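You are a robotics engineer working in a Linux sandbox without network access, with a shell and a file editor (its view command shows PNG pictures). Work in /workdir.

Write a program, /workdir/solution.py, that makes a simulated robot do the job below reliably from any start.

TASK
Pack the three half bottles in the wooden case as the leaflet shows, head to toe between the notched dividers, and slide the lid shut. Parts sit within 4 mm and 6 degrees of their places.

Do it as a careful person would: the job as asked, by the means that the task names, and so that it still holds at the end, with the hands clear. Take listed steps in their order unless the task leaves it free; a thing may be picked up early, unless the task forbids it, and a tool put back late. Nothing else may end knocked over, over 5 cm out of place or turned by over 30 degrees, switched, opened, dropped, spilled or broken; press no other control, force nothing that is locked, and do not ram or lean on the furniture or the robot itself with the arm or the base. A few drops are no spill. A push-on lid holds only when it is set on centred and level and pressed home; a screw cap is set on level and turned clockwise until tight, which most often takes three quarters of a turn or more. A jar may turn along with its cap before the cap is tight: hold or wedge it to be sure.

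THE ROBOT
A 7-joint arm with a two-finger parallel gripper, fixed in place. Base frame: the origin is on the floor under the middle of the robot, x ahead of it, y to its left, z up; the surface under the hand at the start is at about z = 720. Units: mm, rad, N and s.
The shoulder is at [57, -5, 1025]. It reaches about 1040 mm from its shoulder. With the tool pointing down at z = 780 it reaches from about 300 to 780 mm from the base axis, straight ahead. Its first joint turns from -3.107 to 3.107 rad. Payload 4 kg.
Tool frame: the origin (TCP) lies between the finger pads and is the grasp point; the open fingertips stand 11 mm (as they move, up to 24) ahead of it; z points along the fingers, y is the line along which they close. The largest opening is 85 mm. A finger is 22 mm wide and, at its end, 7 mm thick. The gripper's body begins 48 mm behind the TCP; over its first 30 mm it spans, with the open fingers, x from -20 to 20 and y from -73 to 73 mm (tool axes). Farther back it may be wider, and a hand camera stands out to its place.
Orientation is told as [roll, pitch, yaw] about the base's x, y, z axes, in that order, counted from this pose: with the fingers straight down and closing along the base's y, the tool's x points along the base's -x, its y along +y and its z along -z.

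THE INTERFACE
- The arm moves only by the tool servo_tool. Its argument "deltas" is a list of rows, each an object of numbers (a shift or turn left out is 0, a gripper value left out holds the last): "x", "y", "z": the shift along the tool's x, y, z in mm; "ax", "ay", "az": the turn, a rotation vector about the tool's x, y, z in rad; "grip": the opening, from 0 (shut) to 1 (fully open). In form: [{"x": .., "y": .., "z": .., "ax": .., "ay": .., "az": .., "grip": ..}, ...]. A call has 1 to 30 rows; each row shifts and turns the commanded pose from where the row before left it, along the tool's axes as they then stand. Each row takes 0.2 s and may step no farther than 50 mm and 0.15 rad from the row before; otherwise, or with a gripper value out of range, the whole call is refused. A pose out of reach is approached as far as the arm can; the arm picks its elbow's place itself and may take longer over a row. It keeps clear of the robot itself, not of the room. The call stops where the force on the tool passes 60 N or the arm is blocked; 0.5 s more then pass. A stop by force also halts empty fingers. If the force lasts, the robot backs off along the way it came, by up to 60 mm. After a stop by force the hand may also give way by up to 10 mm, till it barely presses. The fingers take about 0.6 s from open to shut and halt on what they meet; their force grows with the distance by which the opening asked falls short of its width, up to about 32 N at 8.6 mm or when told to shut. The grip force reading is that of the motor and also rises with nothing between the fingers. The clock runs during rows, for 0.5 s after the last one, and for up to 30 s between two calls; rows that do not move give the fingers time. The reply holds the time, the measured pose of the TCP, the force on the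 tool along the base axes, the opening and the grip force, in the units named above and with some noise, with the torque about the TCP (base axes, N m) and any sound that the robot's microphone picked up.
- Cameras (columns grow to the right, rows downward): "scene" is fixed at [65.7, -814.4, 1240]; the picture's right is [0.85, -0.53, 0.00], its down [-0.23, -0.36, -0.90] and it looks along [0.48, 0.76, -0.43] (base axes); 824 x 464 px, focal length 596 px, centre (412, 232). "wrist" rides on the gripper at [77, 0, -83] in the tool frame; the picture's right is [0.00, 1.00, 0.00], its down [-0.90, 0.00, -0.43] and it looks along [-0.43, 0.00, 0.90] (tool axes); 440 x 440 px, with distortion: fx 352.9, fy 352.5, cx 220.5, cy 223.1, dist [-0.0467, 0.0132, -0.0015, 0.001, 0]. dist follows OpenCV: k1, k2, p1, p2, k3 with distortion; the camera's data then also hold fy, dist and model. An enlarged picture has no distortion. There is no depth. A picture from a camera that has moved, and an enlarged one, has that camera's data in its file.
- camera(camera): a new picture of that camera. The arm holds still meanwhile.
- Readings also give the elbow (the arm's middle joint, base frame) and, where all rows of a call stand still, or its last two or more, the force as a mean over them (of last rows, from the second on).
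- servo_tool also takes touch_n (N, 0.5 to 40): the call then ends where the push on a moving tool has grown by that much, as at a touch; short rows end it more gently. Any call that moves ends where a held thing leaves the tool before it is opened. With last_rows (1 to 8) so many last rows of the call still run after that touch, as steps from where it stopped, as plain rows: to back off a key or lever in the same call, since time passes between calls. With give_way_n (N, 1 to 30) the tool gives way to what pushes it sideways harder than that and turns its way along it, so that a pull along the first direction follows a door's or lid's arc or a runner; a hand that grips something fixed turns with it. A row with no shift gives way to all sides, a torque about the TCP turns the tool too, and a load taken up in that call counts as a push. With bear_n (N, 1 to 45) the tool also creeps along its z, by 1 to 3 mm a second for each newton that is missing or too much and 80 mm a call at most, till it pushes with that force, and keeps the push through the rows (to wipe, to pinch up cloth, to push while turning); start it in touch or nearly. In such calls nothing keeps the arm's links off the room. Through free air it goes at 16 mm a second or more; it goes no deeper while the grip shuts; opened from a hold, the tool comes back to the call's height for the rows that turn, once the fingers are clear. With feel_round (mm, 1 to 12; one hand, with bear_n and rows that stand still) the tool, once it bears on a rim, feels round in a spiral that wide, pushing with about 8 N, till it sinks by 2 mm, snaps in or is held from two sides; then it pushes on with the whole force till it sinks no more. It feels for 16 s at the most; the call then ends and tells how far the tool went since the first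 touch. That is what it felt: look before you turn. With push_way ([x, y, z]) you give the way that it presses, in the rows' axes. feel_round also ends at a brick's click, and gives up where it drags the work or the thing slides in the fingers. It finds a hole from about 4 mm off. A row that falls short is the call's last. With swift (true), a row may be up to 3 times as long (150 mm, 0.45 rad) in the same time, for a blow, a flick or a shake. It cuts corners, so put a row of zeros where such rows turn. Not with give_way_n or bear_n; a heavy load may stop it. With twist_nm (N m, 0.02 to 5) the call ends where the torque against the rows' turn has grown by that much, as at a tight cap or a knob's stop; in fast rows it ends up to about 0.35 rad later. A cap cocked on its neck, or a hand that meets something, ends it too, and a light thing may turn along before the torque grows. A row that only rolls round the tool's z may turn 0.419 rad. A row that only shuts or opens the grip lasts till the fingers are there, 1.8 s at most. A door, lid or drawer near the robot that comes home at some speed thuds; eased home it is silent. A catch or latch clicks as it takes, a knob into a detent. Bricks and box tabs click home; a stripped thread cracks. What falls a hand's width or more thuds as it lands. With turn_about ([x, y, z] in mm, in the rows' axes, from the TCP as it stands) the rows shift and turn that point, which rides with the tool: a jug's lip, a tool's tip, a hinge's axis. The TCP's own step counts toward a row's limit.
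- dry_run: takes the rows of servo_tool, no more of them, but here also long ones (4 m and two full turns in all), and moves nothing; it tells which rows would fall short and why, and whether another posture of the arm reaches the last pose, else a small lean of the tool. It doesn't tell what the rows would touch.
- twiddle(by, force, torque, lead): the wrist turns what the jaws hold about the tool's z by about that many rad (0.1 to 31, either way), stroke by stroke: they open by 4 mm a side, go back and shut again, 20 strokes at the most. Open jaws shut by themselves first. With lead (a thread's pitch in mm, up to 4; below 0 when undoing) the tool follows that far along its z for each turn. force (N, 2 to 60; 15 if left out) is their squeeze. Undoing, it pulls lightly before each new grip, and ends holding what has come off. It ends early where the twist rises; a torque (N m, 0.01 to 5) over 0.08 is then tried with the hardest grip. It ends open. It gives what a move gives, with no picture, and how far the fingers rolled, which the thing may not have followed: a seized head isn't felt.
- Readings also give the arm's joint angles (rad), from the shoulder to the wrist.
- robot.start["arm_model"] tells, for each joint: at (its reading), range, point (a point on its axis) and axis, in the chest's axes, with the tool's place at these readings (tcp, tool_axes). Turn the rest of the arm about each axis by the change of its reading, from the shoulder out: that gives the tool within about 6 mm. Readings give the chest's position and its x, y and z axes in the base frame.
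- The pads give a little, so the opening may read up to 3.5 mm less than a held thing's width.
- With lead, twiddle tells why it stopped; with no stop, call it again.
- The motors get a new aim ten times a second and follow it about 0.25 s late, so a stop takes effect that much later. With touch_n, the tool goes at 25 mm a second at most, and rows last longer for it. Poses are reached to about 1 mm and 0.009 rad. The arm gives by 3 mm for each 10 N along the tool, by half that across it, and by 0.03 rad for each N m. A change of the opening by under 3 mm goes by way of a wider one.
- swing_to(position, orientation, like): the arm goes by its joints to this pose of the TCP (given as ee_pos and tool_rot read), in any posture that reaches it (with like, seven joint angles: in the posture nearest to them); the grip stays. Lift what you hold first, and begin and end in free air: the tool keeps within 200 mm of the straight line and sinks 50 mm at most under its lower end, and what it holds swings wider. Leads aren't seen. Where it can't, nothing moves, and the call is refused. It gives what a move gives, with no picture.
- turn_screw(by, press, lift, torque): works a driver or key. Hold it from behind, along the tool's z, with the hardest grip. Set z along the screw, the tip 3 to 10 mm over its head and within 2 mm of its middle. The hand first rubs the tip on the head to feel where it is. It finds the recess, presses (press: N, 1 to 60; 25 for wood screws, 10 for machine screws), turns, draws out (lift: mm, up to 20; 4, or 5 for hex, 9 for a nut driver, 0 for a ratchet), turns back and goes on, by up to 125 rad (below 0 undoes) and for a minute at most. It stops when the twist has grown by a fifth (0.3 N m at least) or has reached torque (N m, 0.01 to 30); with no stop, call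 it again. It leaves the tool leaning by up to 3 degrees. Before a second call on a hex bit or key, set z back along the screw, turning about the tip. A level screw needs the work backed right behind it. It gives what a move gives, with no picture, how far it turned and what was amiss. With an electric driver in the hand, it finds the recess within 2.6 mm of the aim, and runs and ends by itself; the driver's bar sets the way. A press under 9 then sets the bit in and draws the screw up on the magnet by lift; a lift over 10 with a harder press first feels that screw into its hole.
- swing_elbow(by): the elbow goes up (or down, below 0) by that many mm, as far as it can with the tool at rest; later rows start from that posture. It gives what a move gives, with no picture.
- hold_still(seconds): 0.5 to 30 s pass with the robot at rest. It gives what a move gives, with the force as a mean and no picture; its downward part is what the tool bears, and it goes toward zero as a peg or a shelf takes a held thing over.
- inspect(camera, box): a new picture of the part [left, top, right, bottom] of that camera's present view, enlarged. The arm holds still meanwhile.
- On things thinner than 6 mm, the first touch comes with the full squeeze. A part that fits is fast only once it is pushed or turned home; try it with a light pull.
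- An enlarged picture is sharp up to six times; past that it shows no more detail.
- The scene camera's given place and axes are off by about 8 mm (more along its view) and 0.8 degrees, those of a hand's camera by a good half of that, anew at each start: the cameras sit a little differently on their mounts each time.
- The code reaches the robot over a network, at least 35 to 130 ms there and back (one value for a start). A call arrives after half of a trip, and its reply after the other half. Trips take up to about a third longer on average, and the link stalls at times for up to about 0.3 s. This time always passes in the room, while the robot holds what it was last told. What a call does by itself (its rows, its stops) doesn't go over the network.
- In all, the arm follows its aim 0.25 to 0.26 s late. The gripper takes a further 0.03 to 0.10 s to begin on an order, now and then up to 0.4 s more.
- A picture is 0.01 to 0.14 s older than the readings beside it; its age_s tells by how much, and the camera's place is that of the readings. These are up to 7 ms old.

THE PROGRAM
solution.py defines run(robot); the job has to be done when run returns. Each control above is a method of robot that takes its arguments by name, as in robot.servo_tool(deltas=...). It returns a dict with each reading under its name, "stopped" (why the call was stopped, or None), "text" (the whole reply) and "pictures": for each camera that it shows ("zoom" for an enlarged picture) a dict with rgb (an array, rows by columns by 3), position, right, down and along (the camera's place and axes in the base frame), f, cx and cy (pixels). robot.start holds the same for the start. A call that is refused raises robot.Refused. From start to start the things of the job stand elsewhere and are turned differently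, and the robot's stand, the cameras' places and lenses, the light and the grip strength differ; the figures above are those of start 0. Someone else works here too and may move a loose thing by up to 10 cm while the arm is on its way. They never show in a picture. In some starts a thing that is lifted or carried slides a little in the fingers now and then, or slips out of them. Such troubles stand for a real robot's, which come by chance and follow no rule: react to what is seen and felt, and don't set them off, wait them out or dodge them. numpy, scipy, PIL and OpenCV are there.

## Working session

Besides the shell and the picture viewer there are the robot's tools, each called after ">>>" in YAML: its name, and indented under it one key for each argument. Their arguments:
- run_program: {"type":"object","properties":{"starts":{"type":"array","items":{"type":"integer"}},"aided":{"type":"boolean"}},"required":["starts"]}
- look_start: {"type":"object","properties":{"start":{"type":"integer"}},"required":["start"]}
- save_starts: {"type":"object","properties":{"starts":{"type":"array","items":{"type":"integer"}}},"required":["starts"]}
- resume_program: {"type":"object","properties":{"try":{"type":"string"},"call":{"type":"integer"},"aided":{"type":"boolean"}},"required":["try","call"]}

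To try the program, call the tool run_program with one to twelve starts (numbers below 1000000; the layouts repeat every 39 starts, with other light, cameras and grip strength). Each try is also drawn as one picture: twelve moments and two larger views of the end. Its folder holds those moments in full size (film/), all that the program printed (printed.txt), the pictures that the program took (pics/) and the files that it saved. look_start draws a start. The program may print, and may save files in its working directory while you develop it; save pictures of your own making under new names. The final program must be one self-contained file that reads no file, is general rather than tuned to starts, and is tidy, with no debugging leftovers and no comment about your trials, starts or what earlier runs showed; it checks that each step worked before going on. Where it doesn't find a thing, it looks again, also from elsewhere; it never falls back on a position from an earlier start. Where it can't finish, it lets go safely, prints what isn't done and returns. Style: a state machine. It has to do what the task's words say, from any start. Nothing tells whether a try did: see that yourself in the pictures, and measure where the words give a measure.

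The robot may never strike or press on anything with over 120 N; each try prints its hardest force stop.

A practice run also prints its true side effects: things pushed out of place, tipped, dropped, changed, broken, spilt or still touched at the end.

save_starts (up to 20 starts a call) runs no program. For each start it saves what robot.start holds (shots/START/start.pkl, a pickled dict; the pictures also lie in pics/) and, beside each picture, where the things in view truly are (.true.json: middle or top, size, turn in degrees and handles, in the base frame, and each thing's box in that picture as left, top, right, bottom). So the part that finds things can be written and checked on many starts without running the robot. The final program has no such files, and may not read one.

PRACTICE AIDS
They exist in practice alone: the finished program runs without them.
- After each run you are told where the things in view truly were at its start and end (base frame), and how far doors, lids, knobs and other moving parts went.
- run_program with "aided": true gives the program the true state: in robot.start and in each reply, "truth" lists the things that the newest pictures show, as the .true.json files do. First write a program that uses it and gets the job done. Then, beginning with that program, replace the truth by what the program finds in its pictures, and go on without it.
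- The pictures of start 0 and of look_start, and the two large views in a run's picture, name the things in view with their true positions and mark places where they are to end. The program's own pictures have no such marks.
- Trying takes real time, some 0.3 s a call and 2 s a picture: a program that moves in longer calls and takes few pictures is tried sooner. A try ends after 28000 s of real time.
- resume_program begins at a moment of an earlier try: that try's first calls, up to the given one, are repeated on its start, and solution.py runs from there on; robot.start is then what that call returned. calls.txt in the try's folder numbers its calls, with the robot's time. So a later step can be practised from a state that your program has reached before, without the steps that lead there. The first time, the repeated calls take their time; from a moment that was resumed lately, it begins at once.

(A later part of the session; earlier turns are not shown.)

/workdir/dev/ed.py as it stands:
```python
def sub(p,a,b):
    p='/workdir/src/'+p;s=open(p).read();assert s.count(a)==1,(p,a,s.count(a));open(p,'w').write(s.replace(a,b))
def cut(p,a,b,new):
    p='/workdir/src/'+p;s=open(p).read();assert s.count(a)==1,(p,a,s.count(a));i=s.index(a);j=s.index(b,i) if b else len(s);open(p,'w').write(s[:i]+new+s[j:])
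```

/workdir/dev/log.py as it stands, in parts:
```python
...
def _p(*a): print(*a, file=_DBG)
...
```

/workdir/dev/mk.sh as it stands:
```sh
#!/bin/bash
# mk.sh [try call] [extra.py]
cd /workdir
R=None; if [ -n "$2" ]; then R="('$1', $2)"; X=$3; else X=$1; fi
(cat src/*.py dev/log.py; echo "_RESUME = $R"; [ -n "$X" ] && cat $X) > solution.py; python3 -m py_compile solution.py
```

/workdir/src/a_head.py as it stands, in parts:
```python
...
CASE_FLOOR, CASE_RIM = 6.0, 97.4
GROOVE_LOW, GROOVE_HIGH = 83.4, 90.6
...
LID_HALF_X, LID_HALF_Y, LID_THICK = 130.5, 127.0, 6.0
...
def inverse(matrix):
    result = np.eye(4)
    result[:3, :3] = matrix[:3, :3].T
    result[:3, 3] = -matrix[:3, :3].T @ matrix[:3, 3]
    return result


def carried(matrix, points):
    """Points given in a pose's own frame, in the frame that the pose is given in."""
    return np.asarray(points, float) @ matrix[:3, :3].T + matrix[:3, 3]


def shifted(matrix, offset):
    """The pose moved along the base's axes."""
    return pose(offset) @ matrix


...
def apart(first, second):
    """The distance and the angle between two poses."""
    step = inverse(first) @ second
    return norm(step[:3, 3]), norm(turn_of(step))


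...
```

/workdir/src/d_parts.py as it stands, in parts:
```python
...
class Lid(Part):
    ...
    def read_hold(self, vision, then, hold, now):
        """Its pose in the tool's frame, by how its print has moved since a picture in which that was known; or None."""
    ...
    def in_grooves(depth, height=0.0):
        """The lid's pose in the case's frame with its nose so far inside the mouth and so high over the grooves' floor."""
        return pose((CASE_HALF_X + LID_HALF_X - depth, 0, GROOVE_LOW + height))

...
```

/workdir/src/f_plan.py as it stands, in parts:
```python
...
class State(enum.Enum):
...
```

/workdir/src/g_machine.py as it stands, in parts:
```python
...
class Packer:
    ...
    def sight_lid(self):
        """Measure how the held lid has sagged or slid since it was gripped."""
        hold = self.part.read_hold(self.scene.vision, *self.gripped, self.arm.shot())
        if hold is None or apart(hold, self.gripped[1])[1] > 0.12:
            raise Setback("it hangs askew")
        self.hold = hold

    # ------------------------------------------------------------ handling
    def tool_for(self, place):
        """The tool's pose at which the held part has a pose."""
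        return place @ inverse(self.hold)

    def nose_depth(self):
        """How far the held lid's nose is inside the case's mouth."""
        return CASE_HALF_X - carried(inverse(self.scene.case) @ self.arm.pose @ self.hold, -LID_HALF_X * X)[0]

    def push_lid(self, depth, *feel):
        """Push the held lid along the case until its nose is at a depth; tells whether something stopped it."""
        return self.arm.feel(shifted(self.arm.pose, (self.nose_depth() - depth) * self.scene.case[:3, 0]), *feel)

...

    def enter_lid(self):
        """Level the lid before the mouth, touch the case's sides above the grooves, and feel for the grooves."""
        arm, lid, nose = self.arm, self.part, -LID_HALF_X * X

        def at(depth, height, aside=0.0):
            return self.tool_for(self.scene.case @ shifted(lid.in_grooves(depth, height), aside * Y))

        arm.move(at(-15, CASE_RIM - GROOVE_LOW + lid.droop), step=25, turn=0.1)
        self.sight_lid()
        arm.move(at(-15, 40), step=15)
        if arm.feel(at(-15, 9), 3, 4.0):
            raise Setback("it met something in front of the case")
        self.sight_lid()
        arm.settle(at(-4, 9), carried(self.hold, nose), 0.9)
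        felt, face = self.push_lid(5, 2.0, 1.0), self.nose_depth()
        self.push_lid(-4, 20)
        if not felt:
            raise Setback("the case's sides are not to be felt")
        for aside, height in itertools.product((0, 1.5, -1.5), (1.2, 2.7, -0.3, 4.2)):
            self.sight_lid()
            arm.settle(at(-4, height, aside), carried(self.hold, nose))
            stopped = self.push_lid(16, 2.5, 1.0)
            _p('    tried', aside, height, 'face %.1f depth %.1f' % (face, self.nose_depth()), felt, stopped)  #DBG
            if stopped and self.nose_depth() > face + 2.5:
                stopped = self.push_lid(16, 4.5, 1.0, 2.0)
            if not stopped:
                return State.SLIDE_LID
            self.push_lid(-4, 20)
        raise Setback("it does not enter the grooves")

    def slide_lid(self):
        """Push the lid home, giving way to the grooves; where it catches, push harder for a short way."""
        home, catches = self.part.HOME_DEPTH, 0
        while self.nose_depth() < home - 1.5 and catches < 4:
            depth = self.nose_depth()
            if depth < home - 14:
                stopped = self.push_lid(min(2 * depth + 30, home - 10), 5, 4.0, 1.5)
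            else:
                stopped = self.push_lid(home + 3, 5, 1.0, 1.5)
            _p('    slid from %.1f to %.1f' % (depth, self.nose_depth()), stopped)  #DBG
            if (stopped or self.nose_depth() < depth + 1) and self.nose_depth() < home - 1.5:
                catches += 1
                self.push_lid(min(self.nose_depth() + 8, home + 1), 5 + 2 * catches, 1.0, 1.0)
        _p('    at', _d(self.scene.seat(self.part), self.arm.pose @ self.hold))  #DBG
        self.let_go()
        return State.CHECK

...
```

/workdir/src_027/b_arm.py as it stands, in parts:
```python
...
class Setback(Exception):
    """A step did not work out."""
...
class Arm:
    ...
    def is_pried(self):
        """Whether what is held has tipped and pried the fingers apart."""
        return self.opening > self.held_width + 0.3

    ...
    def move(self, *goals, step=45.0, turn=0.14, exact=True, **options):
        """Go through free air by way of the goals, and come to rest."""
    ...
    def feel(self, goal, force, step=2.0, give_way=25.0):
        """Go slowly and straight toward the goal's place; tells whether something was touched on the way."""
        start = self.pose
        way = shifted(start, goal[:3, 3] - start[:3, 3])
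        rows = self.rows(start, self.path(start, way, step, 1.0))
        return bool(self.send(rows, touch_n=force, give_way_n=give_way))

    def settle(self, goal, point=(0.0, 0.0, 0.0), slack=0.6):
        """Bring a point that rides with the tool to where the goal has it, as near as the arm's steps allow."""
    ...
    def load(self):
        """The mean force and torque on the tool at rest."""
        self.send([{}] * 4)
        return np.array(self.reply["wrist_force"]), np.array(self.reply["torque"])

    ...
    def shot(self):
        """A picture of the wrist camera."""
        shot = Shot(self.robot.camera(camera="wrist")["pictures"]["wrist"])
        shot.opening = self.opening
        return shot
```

```bash
cd /workdir; cat > /tmp/e5.py <<'E'
exec(open('/workdir/dev/ed.py').read())
cut('g_machine.py','''    def enter_lid(self):''','''    def slide_lid(self):''','''    def enter_lid(self):
        """Level the lid before the mouth, feel for the grooves with its nose, and make sure that they bear it."""
        arm, lid, case = self.arm, self.part, self.scene.case

        def at(depth, height, aside=0.0):
            return self.tool_for(case @ shifted(lid.in_grooves(depth, height), aside * Y))

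        arm.move(at(-9, CASE_RIM - GROOVE_LOW + lid.droop), step=25, turn=0.1)
        self.sight_lid()
        arm.move(at(-9, 40), step=15, exact=False)
        if arm.feel(at(-9, 4), 3, 4.0):
            raise Setback("it met something in front of the case")
        hanging = arm.load()[1]
        for height, aside in itertools.product((3.3, 5.0), (0, -1.3, 1.3, -2.5, 2.5)):
            self.sight_lid()
            arm.settle(at(-4, height, aside), carried(self.hold, -LID_HALF_X * X))
            stopped = self.push_lid(16, 2.5, 1.0)
            _p('    tried', aside, height, 'face 0 depth %.1f' % self.nose_depth(), stopped)  #DBG
            if stopped and self.nose_depth() > 3:
                stopped = self.push_lid(16, 4.5, 1.0, 2.0)
            if not stopped:
                break
            self.push_lid(-4, 20)
        else:
            raise Setback("it does not enter the grooves")
        entered = arm.pose
        arm.feel(shifted(entered, -8 * Z), 4)
        relief = (arm.load()[1] - hanging) @ case[:3, 1]
        _p('    relief %.2f' % relief)  #DBG
        arm.feel(shifted(entered, -1.5 * Z), 4)
        if relief < 0.06:
            self.push_lid(-9, 20)
            raise Setback("the grooves do not bear it")
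        return State.SLIDE_LID

''')
sub('g_machine.py','''        hold = self.part.read_hold(self.scene.vision, *self.gripped, self.arm.shot())
        if hold is None or apart(hold, self.gripped[1])[1] > 0.12:
            raise Setback("it hangs askew")
        self.hold = hold
''','''        then, first = self.gripped
        hold = self.part.read_hold(self.scene.vision, then, first, self.arm.shot())
        if hold is None:
            raise Setback("it hangs askew")
        self.hold = hold
        slide, turn = apart(inverse(first), inverse(hold))
        if slide > 7 or turn > 0.12:
            raise Setback("it has slid too far in the fingers")
''')
sub('b_arm.py','self.held_width + 0.3','self.held_width + 0.6')
E
python3 /tmp/e5.py
cat > dev/lidsum.sh <<'E'
#!/bin/bash
cd /workdir; for f in runs/$1_*/dbg.txt; do echo -n "$(echo $f | cut -d/ -f2)"; grep -E "lid hold|tried|relief|slid from|lid print 0\.[6-9]|== ENTER|^!!" $f | sed -n '/== ENTER/,$p' | python3 -c "
import sys,re
out=[];last=None
for l in sys.stdin:
    l=l.strip()
    if l.startswith('=='): out.append('\n ');last=None;continue
    if l.startswith('lid hold'):
        v=[float(x) for x in re.findall(r'-?\d+\.\d*',l)]
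        if last is None or max(abs(a-b)/s for a,b,s in zip(v,last,(1,.5,.5,5,3,3,1)))>1: out.append('H(y%.1f z%.1f r%.0f p%.0f w%.0f c%.2f)'%tuple(v[1:])); last=v
    elif l.startswith('tried'):
        w=l.split(); out.append('T(%s,%s d%s)'%(w[1],w[2],w[6]))
    elif l.startswith('slid'):
        w=l.split(); out.append('S%.0f%s'%(float(w[4]),'!' if w[5]=='True' else ''))
    elif l.startswith('lid print'): out.append('gap'+l.split()[-1]+'/'+l.split()[2])
    elif 'test' not in l: out.append(l[:22])
print(' '.join(out)[2:])
"; done
E
chmod +x dev/lidsum.sh; dev/mk.sh; python3 -c "
for l in (29,0,26,18,20,22,28,37,1,3,4,6): print(l+39*6,end=', ')"
```

```text
263, 234, 260, 252, 254, 256, 262, 271, 235, 237, 238, 240, 
```

>>> run_program:
  starts: [263,234,260,252,254,256,262,271,235,237,238,240]

```text
start 263: the program ran to its end; ended at 854 s after 407 calls; force stops 0; side effects: none; picture: runs/029_start263/film.png
truly, at the start (base frame, mm): wooden case middle [555.0, 13.0, 769.0], turned -178.0 degrees; wide notched divider middle [410.0, 300.0, 745.0], turned -90.0 degrees; wide notched divider middle [450.0, 300.0, 745.0], turned -90.0 degrees; narrow notched divider middle [410.0, -300.0, 745.0], turned -90.0 degrees; narrow notched divider middle [450.0, -300.0, 745.0], turned -90.0 degrees; red wine half bottle middle [684.0, 300.0, 763.0], turned 180.0 degrees; white wine half bottle middle [610.0, 300.0, 763.0], turned 0.0 degrees; rose wine half bottle middle [536.0, 300.0, 763.0], turned 180.0 degrees; sliding lid middle [617.0, -314.0, 757.0], turned -90.0 degrees
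truly, at the end (base frame, mm): wooden case middle [558.0, 13.0, 769.0], turned -178.0 degrees; sliding lid middle [552.0, 12.0, 814.0], turned -178.0 degrees; leaflet middle [860.0, 58.0, 853.0], turned -92.0 degrees
The case is packed and shut.

start 234: the program ran to its end; ended at 1249 s after 580 calls; force stops 0; side effects: none; picture: runs/029_start234/film.png
truly, at the start (base frame, mm): wooden case middle [565.0, 5.0, 769.0], turned 178.0 degrees; wide notched divider middle [410.0, 300.0, 745.0], turned -90.0 degrees; wide notched divider middle [450.0, 300.0, 745.0], turned -90.0 degrees; narrow notched divider middle [410.0, -300.0, 745.0], turned -90.0 degrees; narrow notched divider middle [450.0, -300.0, 745.0], turned -90.0 degrees; red wine half bottle middle [684.0, 300.0, 763.0], turned 180.0 degrees; white wine half bottle middle [610.0, 300.0, 763.0], turned 0.0 degrees; rose wine half bottle middle [536.0, 300.0, 763.0], turned 180.0 degrees; sliding lid middle [617.0, -314.0, 757.0], turned -90.0 degrees
truly, at the end (base frame, mm): wooden case middle [567.0, 5.0, 769.0], turned 178.0 degrees; sliding lid middle [561.0, 5.0, 814.0], turned 178.0 degrees
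carry, lower pale divider: it left the fingers
slot_divider, upper pale divider: it hangs askew
carry, lid: it left the fingers
enter_lid, lid: the grooves do not bear it
The case is packed and shut.

start 260: the program ran to its end; ended at 927 s after 457 calls; force stops 0; side effects: none; picture: runs/029_start260/film.png
truly, at the start (base frame, mm): wooden case middle [544.0, 108.0, 769.0], turned 87.0 degrees; wide notched divider middle [410.0, 400.0, 745.0], turned -90.0 degrees; wide notched divider middle [450.0, 400.0, 745.0], turned -90.0 degrees; narrow notched divider middle [410.0, -200.0, 745.0], turned -90.0 degrees; narrow notched divider middle [450.0, -200.0, 745.0], turned -90.0 degrees; red wine half bottle middle [684.0, 400.0, 763.0], turned 180.0 degrees; white wine half bottle middle [610.0, 400.0, 763.0], turned 0.0 degrees; rose wine half bottle middle [536.0, 400.0, 763.0], turned 180.0 degrees; sliding lid middle [617.0, -214.0, 757.0], turned -90.0 degrees
truly, at the end (base frame, mm): wooden case middle [544.0, 108.0, 769.0], turned 87.0 degrees; sliding lid middle [544.0, 114.0, 814.0], turned 87.0 degrees
slot_divider, upper pale divider: it does not go down the slots
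The case is packed and shut.

start 252: the program ran to its end; ended at 890 s after 428 calls; force stops 0; side effects: none; picture: runs/029_start252/film.png
truly, at the start (base frame, mm): wooden case middle [598.0, 3.0, 769.0], turned -86.0 degrees; wide notched divider middle [510.0, 300.0, 745.0], turned -90.0 degrees; wide notched divider middle [550.0, 300.0, 745.0], turned -90.0 degrees; narrow notched divider middle [510.0, -300.0, 745.0], turned -90.0 degrees; narrow notched divider middle [550.0, -300.0, 745.0], turned -90.0 degrees; red wine half bottle middle [784.0, 300.0, 763.0], turned 180.0 degrees; white wine half bottle middle [710.0, 300.0, 763.0], turned 0.0 degrees; rose wine half bottle middle [636.0, 300.0, 763.0], turned 180.0 degrees; sliding lid middle [717.0, -314.0, 757.0], turned -90.0 degrees
truly, at the end (base frame, mm): wooden case middle [595.0, 4.0, 769.0], turned -86.0 degrees; sliding lid middle [596.0, -1.0, 814.0], turned -86.0 degrees
The case is packed and shut.

start 254: the program ran to its end; ended at 902 s after 429 calls; force stops 0; side effects: none; picture: runs/029_start254/film.png
truly, at the start (base frame, mm): wooden case middle [635.0, 147.0, 769.0], turned -83.0 degrees; wide notched divider middle [460.0, 450.0, 745.0], turned -90.0 degrees; wide notched divider middle [500.0, 450.0, 745.0], turned -90.0 degrees; narrow notched divider middle [460.0, -150.0, 745.0], turned -90.0 degrees; narrow notched divider middle [500.0, -150.0, 745.0], turned -90.0 degrees; red wine half bottle middle [734.0, 450.0, 763.0], turned 180.0 degrees; white wine half bottle middle [660.0, 450.0, 763.0], turned 0.0 degrees; rose wine half bottle middle [586.0, 450.0, 763.0], turned 180.0 degrees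; sliding lid middle [667.0, -164.0, 757.0], turned -90.0 degrees
truly, at the end (base frame, mm): wooden case middle [636.0, 149.0, 769.0], turned -83.0 degrees; sliding lid middle [637.0, 143.0, 814.0], turned -83.0 degrees
The case is packed and shut.

start 256: the program ran to its end; ended at 894 s after 436 calls; force stops 0; side effects: none; picture: runs/029_start256/film.png
truly, at the start (base frame, mm): wooden case middle [551.0, 153.0, 769.0], turned -90.0 degrees; wide notched divider middle [410.0, 450.0, 745.0], turned -90.0 degrees; wide notched divider middle [450.0, 450.0, 745.0], turned -90.0 degrees; narrow notched divider middle [410.0, -150.0, 745.0], turned -90.0 degrees; narrow notched divider middle [450.0, -150.0, 745.0], turned -90.0 degrees; red wine half bottle middle [684.0, 450.0, 763.0], turned 180.0 degrees; white wine half bottle middle [610.0, 450.0, 763.0], turned 0.0 degrees; rose wine half bottle middle [536.0, 450.0, 763.0], turned 180.0 degrees; sliding lid middle [617.0, -164.0, 757.0], turned -90.0 degrees
truly, at the end (base frame, mm): wooden case middle [551.0, 155.0, 769.0], turned -90.0 degrees; sliding lid middle [550.0, 150.0, 814.0], turned -90.0 degrees
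slot_divider, lower pale divider: it does not go down the slots
The case is packed and shut.

start 262: the program ran to its end; ended at 855 s after 399 calls; force stops 0; side effects: none; picture: runs/029_start262/film.png
truly, at the start (base frame, mm): wooden case middle [660.0, 4.0, 769.0], turned -93.0 degrees; wide notched divider middle [510.0, 300.0, 745.0], turned -90.0 degrees; wide notched divider middle [550.0, 300.0, 745.0], turned -90.0 degrees; narrow notched divider middle [510.0, -300.0, 745.0], turned -90.0 degrees; narrow notched divider middle [550.0, -300.0, 745.0], turned -90.0 degrees; red wine half bottle middle [784.0, 300.0, 763.0], turned 180.0 degrees; white wine half bottle middle [710.0, 300.0, 763.0], turned 0.0 degrees; rose wine half bottle middle [636.0, 300.0, 763.0], turned 180.0 degrees; sliding lid middle [717.0, -314.0, 757.0], turned -90.0 degrees
truly, at the end (base frame, mm): wooden case middle [660.0, 6.0, 769.0], turned -93.0 degrees; sliding lid middle [660.0, 0.0, 814.0], turned -93.0 degrees; leaflet middle [973.0, 88.0, 853.0], turned -86.0 degrees
The case is packed and shut.

start 271: the program ran to its end; ended at 939 s after 445 calls; force stops 0; side effects: none; picture: runs/029_start271/film.png
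truly, at the start (base frame, mm): wooden case middle [575.0, 152.0, 769.0], turned -91.0 degrees; wide notched divider middle [460.0, 450.0, 745.0], turned -90.0 degrees; wide notched divider middle [500.0, 450.0, 745.0], turned -90.0 degrees; narrow notched divider middle [460.0, -153.0, 745.0], turned -90.0 degrees; narrow notched divider middle [500.0, -150.0, 745.0], turned -90.0 degrees; red wine half bottle middle [734.0, 450.0, 763.0], turned 180.0 degrees; white wine half bottle middle [660.0, 450.0, 763.0], turned 0.0 degrees; rose wine half bottle middle [586.0, 450.0, 763.0], turned 180.0 degrees; sliding lid middle [667.0, -164.0, 757.0], turned -90.0 degrees
truly, at the end (base frame, mm): wooden case middle [575.0, 153.0, 769.0], turned -91.0 degrees; sliding lid middle [576.0, 147.0, 814.0], turned -91.0 degrees
The case is packed and shut.

start 235: the program ran to its end; ended at 862 s after 417 calls; force stops 0; side effects: none; picture: runs/029_start235/film.png
truly, at the start (base frame, mm): wooden case middle [589.0, 56.0, 769.0], turned -93.0 degrees; wide notched divider middle [410.0, 350.0, 745.0], turned -90.0 degrees; wide notched divider middle [450.0, 350.0, 745.0], turned -90.0 degrees; narrow notched divider middle [410.0, -250.0, 745.0], turned -90.0 degrees; narrow notched divider middle [450.0, -250.0, 745.0], turned -90.0 degrees; red wine half bottle middle [684.0, 350.0, 763.0], turned 180.0 degrees; white wine half bottle middle [610.0, 350.0, 763.0], turned 0.0 degrees; rose wine half bottle middle [536.0, 350.0, 763.0], turned 180.0 degrees; sliding lid middle [617.0, -264.0, 757.0], turned -90.0 degrees; leaflet middle [869.0, 136.0, 853.0], turned -94.0 degrees
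truly, at the end (base frame, mm): wooden case middle [590.0, 57.0, 769.0], turned -93.0 degrees; sliding lid middle [590.0, 52.0, 814.0], turned -93.0 degrees; leaflet middle [869.0, 136.0, 853.0], turned -94.0 degrees
slot_divider, upper pale divider: it does not go down the slots
The case is packed and shut.

start 237: the program ran to its end; ended at 903 s after 419 calls; force stops 0; side effects: none; picture: runs/029_start237/film.png
truly, at the start (base frame, mm): wooden case middle [555.0, -2.0, 769.0], turned -96.0 degrees; wide notched divider middle [460.0, 300.0, 745.0], turned -90.0 degrees; wide notched divider middle [500.0, 300.0, 745.0], turned -90.0 degrees; narrow notched divider middle [460.0, -300.0, 745.0], turned -90.0 degrees; narrow notched divider middle [500.0, -300.0, 745.0], turned -90.0 degrees; red wine half bottle middle [734.0, 300.0, 763.0], turned 180.0 degrees; white wine half bottle middle [660.0, 300.0, 763.0], turned 0.0 degrees; rose wine half bottle middle [586.0, 300.0, 763.0], turned 180.0 degrees; sliding lid middle [667.0, -314.0, 757.0], turned -90.0 degrees
truly, at the end (base frame, mm): wooden case middle [556.0, 0.0, 769.0], turned -95.0 degrees; sliding lid middle [556.0, -6.0, 814.0], turned -95.0 degrees
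carry, red bottle: it left the fingers
The case is packed and shut.

start 238: the program ran to its end; ended at 1172 s after 571 calls; force stops 0; side effects: none; picture: runs/029_start238/film.png
truly, at the start (base frame, mm): wooden case middle [612.0, 96.0, 769.0], turned -87.0 degrees; wide notched divider middle [460.0, 400.0, 745.0], turned -90.0 degrees; wide notched divider middle [500.0, 400.0, 745.0], turned -90.0 degrees; narrow notched divider middle [460.0, -200.0, 745.0], turned -90.0 degrees; narrow notched divider middle [500.0, -200.0, 745.0], turned -90.0 degrees; red wine half bottle middle [734.0, 400.0, 763.0], turned 180.0 degrees; white wine half bottle middle [660.0, 400.0, 763.0], turned 0.0 degrees; rose wine half bottle middle [586.0, 400.0, 763.0], turned 180.0 degrees; sliding lid middle [667.0, -214.0, 757.0], turned -90.0 degrees
truly, at the end (base frame, mm): wooden case middle [612.0, 98.0, 769.0], turned -87.0 degrees; sliding lid middle [612.0, 92.0, 814.0], turned -87.0 degrees; leaflet middle [925.0, 185.0, 853.0], turned -91.0 degrees
slot_divider, lower pale divider: it does not go down the slots
put_back, lower pale divider: it left the fingers
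carry, upper dark divider: it left the fingers
slot_divider, upper pale divider: it does not go down the slots
The case is packed and shut.

start 240: the program ran to its end; ended at 1274 s after 620 calls; force stops 0; side effects: none; picture: runs/029_start240/film.png
truly, at the start (base frame, mm): wooden case middle [559.0, 54.0, 769.0], turned -94.0 degrees; wide notched divider middle [460.0, 350.0, 745.0], turned -90.0 degrees; wide notched divider middle [500.0, 350.0, 745.0], turned -90.0 degrees; narrow notched divider middle [460.0, -250.0, 745.0], turned -90.0 degrees; narrow notched divider middle [500.0, -250.0, 745.0], turned -90.0 degrees; red wine half bottle middle [734.0, 350.0, 763.0], turned 180.0 degrees; white wine half bottle middle [660.0, 350.0, 763.0], turned 0.0 degrees; rose wine half bottle middle [586.0, 350.0, 763.0], turned 180.0 degrees; sliding lid middle [667.0, -264.0, 757.0], turned -90.0 degrees
truly, at the end (base frame, mm): wooden case middle [558.0, 52.0, 769.0], turned -94.0 degrees; sliding lid middle [559.0, 46.0, 814.0], turned -94.0 degrees
slot_divider, lower dark divider: it does not go down the slots
carry, rose bottle: it left the fingers
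slot_divider, upper pale divider: it does not go down the slots
enter_lid, lid: the grooves do not bear it
The case is packed and shut.
```

```bash
cd /workdir; ls; cat dev/fin.sh; cat dev/lidsum.sh; dev/lidsum.sh 029 | cut -c1-200 | head -120; wc -l src/*.py
```

```text
__pycache__
dev
pics
runs
shots
solution.py
src
src_017
src_022
src_023
src_025
src_027
start0
#!/bin/bash
# fin.sh : the clean build
cd /workdir
cat src/*.py | grep -v '#DBG$' > solution.py; python3 -m py_compile solution.py && python3 -m pyflakes solution.py 2>/dev/null; wc -l solution.py
#!/bin/bash
cd /workdir; for f in runs/$1_*/dbg.txt; do echo -n "$(echo $f | cut -d/ -f2)"; grep -E "lid hold|tried|relief|slid from|lid print 0\.[6-9]|== ENTER|^!!" $f | sed -n '/== ENTER/,$p' | python3 -c "
import sys,re
out=[];last=None
for l in sys.stdin:
    l=l.strip()
    if l.startswith('=='): out.append('\n ');last=None;continue
    if l.startswith('lid hold'):
        v=[float(x) for x in re.findall(r'-?\d+\.\d*',l)]
        if last is None or max(abs(a-b)/s for a,b,s in zip(v,last,(1,.5,.5,5,3,3,1)))>1: out.append('H(y%.1f z%.1f r%.0f p%.0f w%.0f c%.2f)'%tuple(v[1:])); last=v
    elif l.startswith('tried'):
        w=l.split(); out.append('T(%s,%s d%s)'%(w[1],w[2],w[6]))
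    elif l.startswith('slid'):
        w=l.split(); out.append('S%.0f%s'%(float(w[4]),'!' if w[5]=='True' else ''))
    elif l.startswith('lid print'): out.append('gap'+l.split()[-1]+'/'+l.split()[2])
    elif 'test' not in l: out.append(l[:22])
print(' '.join(out)[2:])
"; done
029_start234 H(y-0.2 z0.3 r-1 p-14 w-2 c0.98) T(0,3.3 d16.6) relief 0.06 !! the grooves do not  
  H(y0.2 z-5.3 r-39 p-37 w-8 c0.93) T(0,3.3 d16.1) relief 0.12 S62 S117! S127! S160! S253 S262 gap0/0.95
029_start235 H(y0.0 z-0.3 r-1 p-10 w1 c1.00) T(0,3.3 d16.7) relief 0.25 S63 S157 S250 S262 gap0/0.94
029_start237 H(y-0.0 z-0.0 r0 p-0 w0 c1.00) T(0,3.3 d15.7) relief 0.15 S62 S154 S251 S262 gap0/0.96
029_start238 H(y-0.1 z-0.1 r2 p-9 w-1 c1.00) T(0,3.3 d0.2) H(y0.0 z-0.1 r-1 p-12 w-1 c1.00) T(-1.3,3.3 d17.3) relief 0.33 S64 S158 S199! S198! S214! S232! gap22/0.94 S252 S262 gap0/0.96
029_start240 H(y-0.0 z0.0 r-1 p-0 w-1 c1.00) H(y0.1 z-2.5 r-3 p-17 w-2 c0.96) T(0,3.3 d16.7) relief 0.06 !! the grooves do not  
  H(y0.1 z0.1 r-2 p-0 w2 c1.00) T(0,3.3 d8.6) relief 0.23 S60 S149 S251 S262! gap0/0.96
029_start252 H(y0.1 z-0.1 r-2 p-11 w-1 c0.99) T(0,3.3 d0.9) H(y0.0 z-0.4 r0 p-16 w-4 c0.99) T(-1.3,3.3 d17.1) relief 0.34 S64 S105! S119! S126! S182! gap75/0.95 S252 S262! gap0/0.96
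029_start254 H(y0.1 z-0.1 r-2 p-0 w1 c1.00) T(0,3.3 d16.1) relief 0.22 S62 S154 S251 S262 gap0/0.95
029_start256 H(y-0.0 z-0.0 r1 p-8 w-0 c1.00) T(0,3.3 d16.9) relief 0.38 S64 S157 S252 S263 gap0/0.91
029_start260 H(y0.2 z-0.7 r-9 p4 w2 c0.98) T(0,3.3 d15.6) relief 0.51 S59 S149 S251 S262 gap0/0.98
029_start262 H(y0.0 z-0.1 r0 p-10 w-4 c1.00) T(0,3.3 d16.3) relief 0.41 S62 S154 S181! S190! S217! S252 S261! gap0/0.94
029_start263 H(y-0.2 z0.2 r1 p-14 w-3 c0.95) T(0,3.3 d0.1) T(-1.3,3.3 d15.8) relief 0.21 S62 S132! S170! S235! S253 S261! gap0/0.97
029_start271 H(y-0.0 z0.1 r-1 p-4 w-0 c1.00) T(0,3.3 d17.0) relief 0.46 S65 S162 S251 S262 gap0/0.95
    98 src/a_head.py
   248 src/b_arm.py
   467 src/c_vision.py
   263 src/d_parts.py
   186 src/e_scene.py
   199 src/f_plan.py
   579 src/g_machine.py
  2040 total
```

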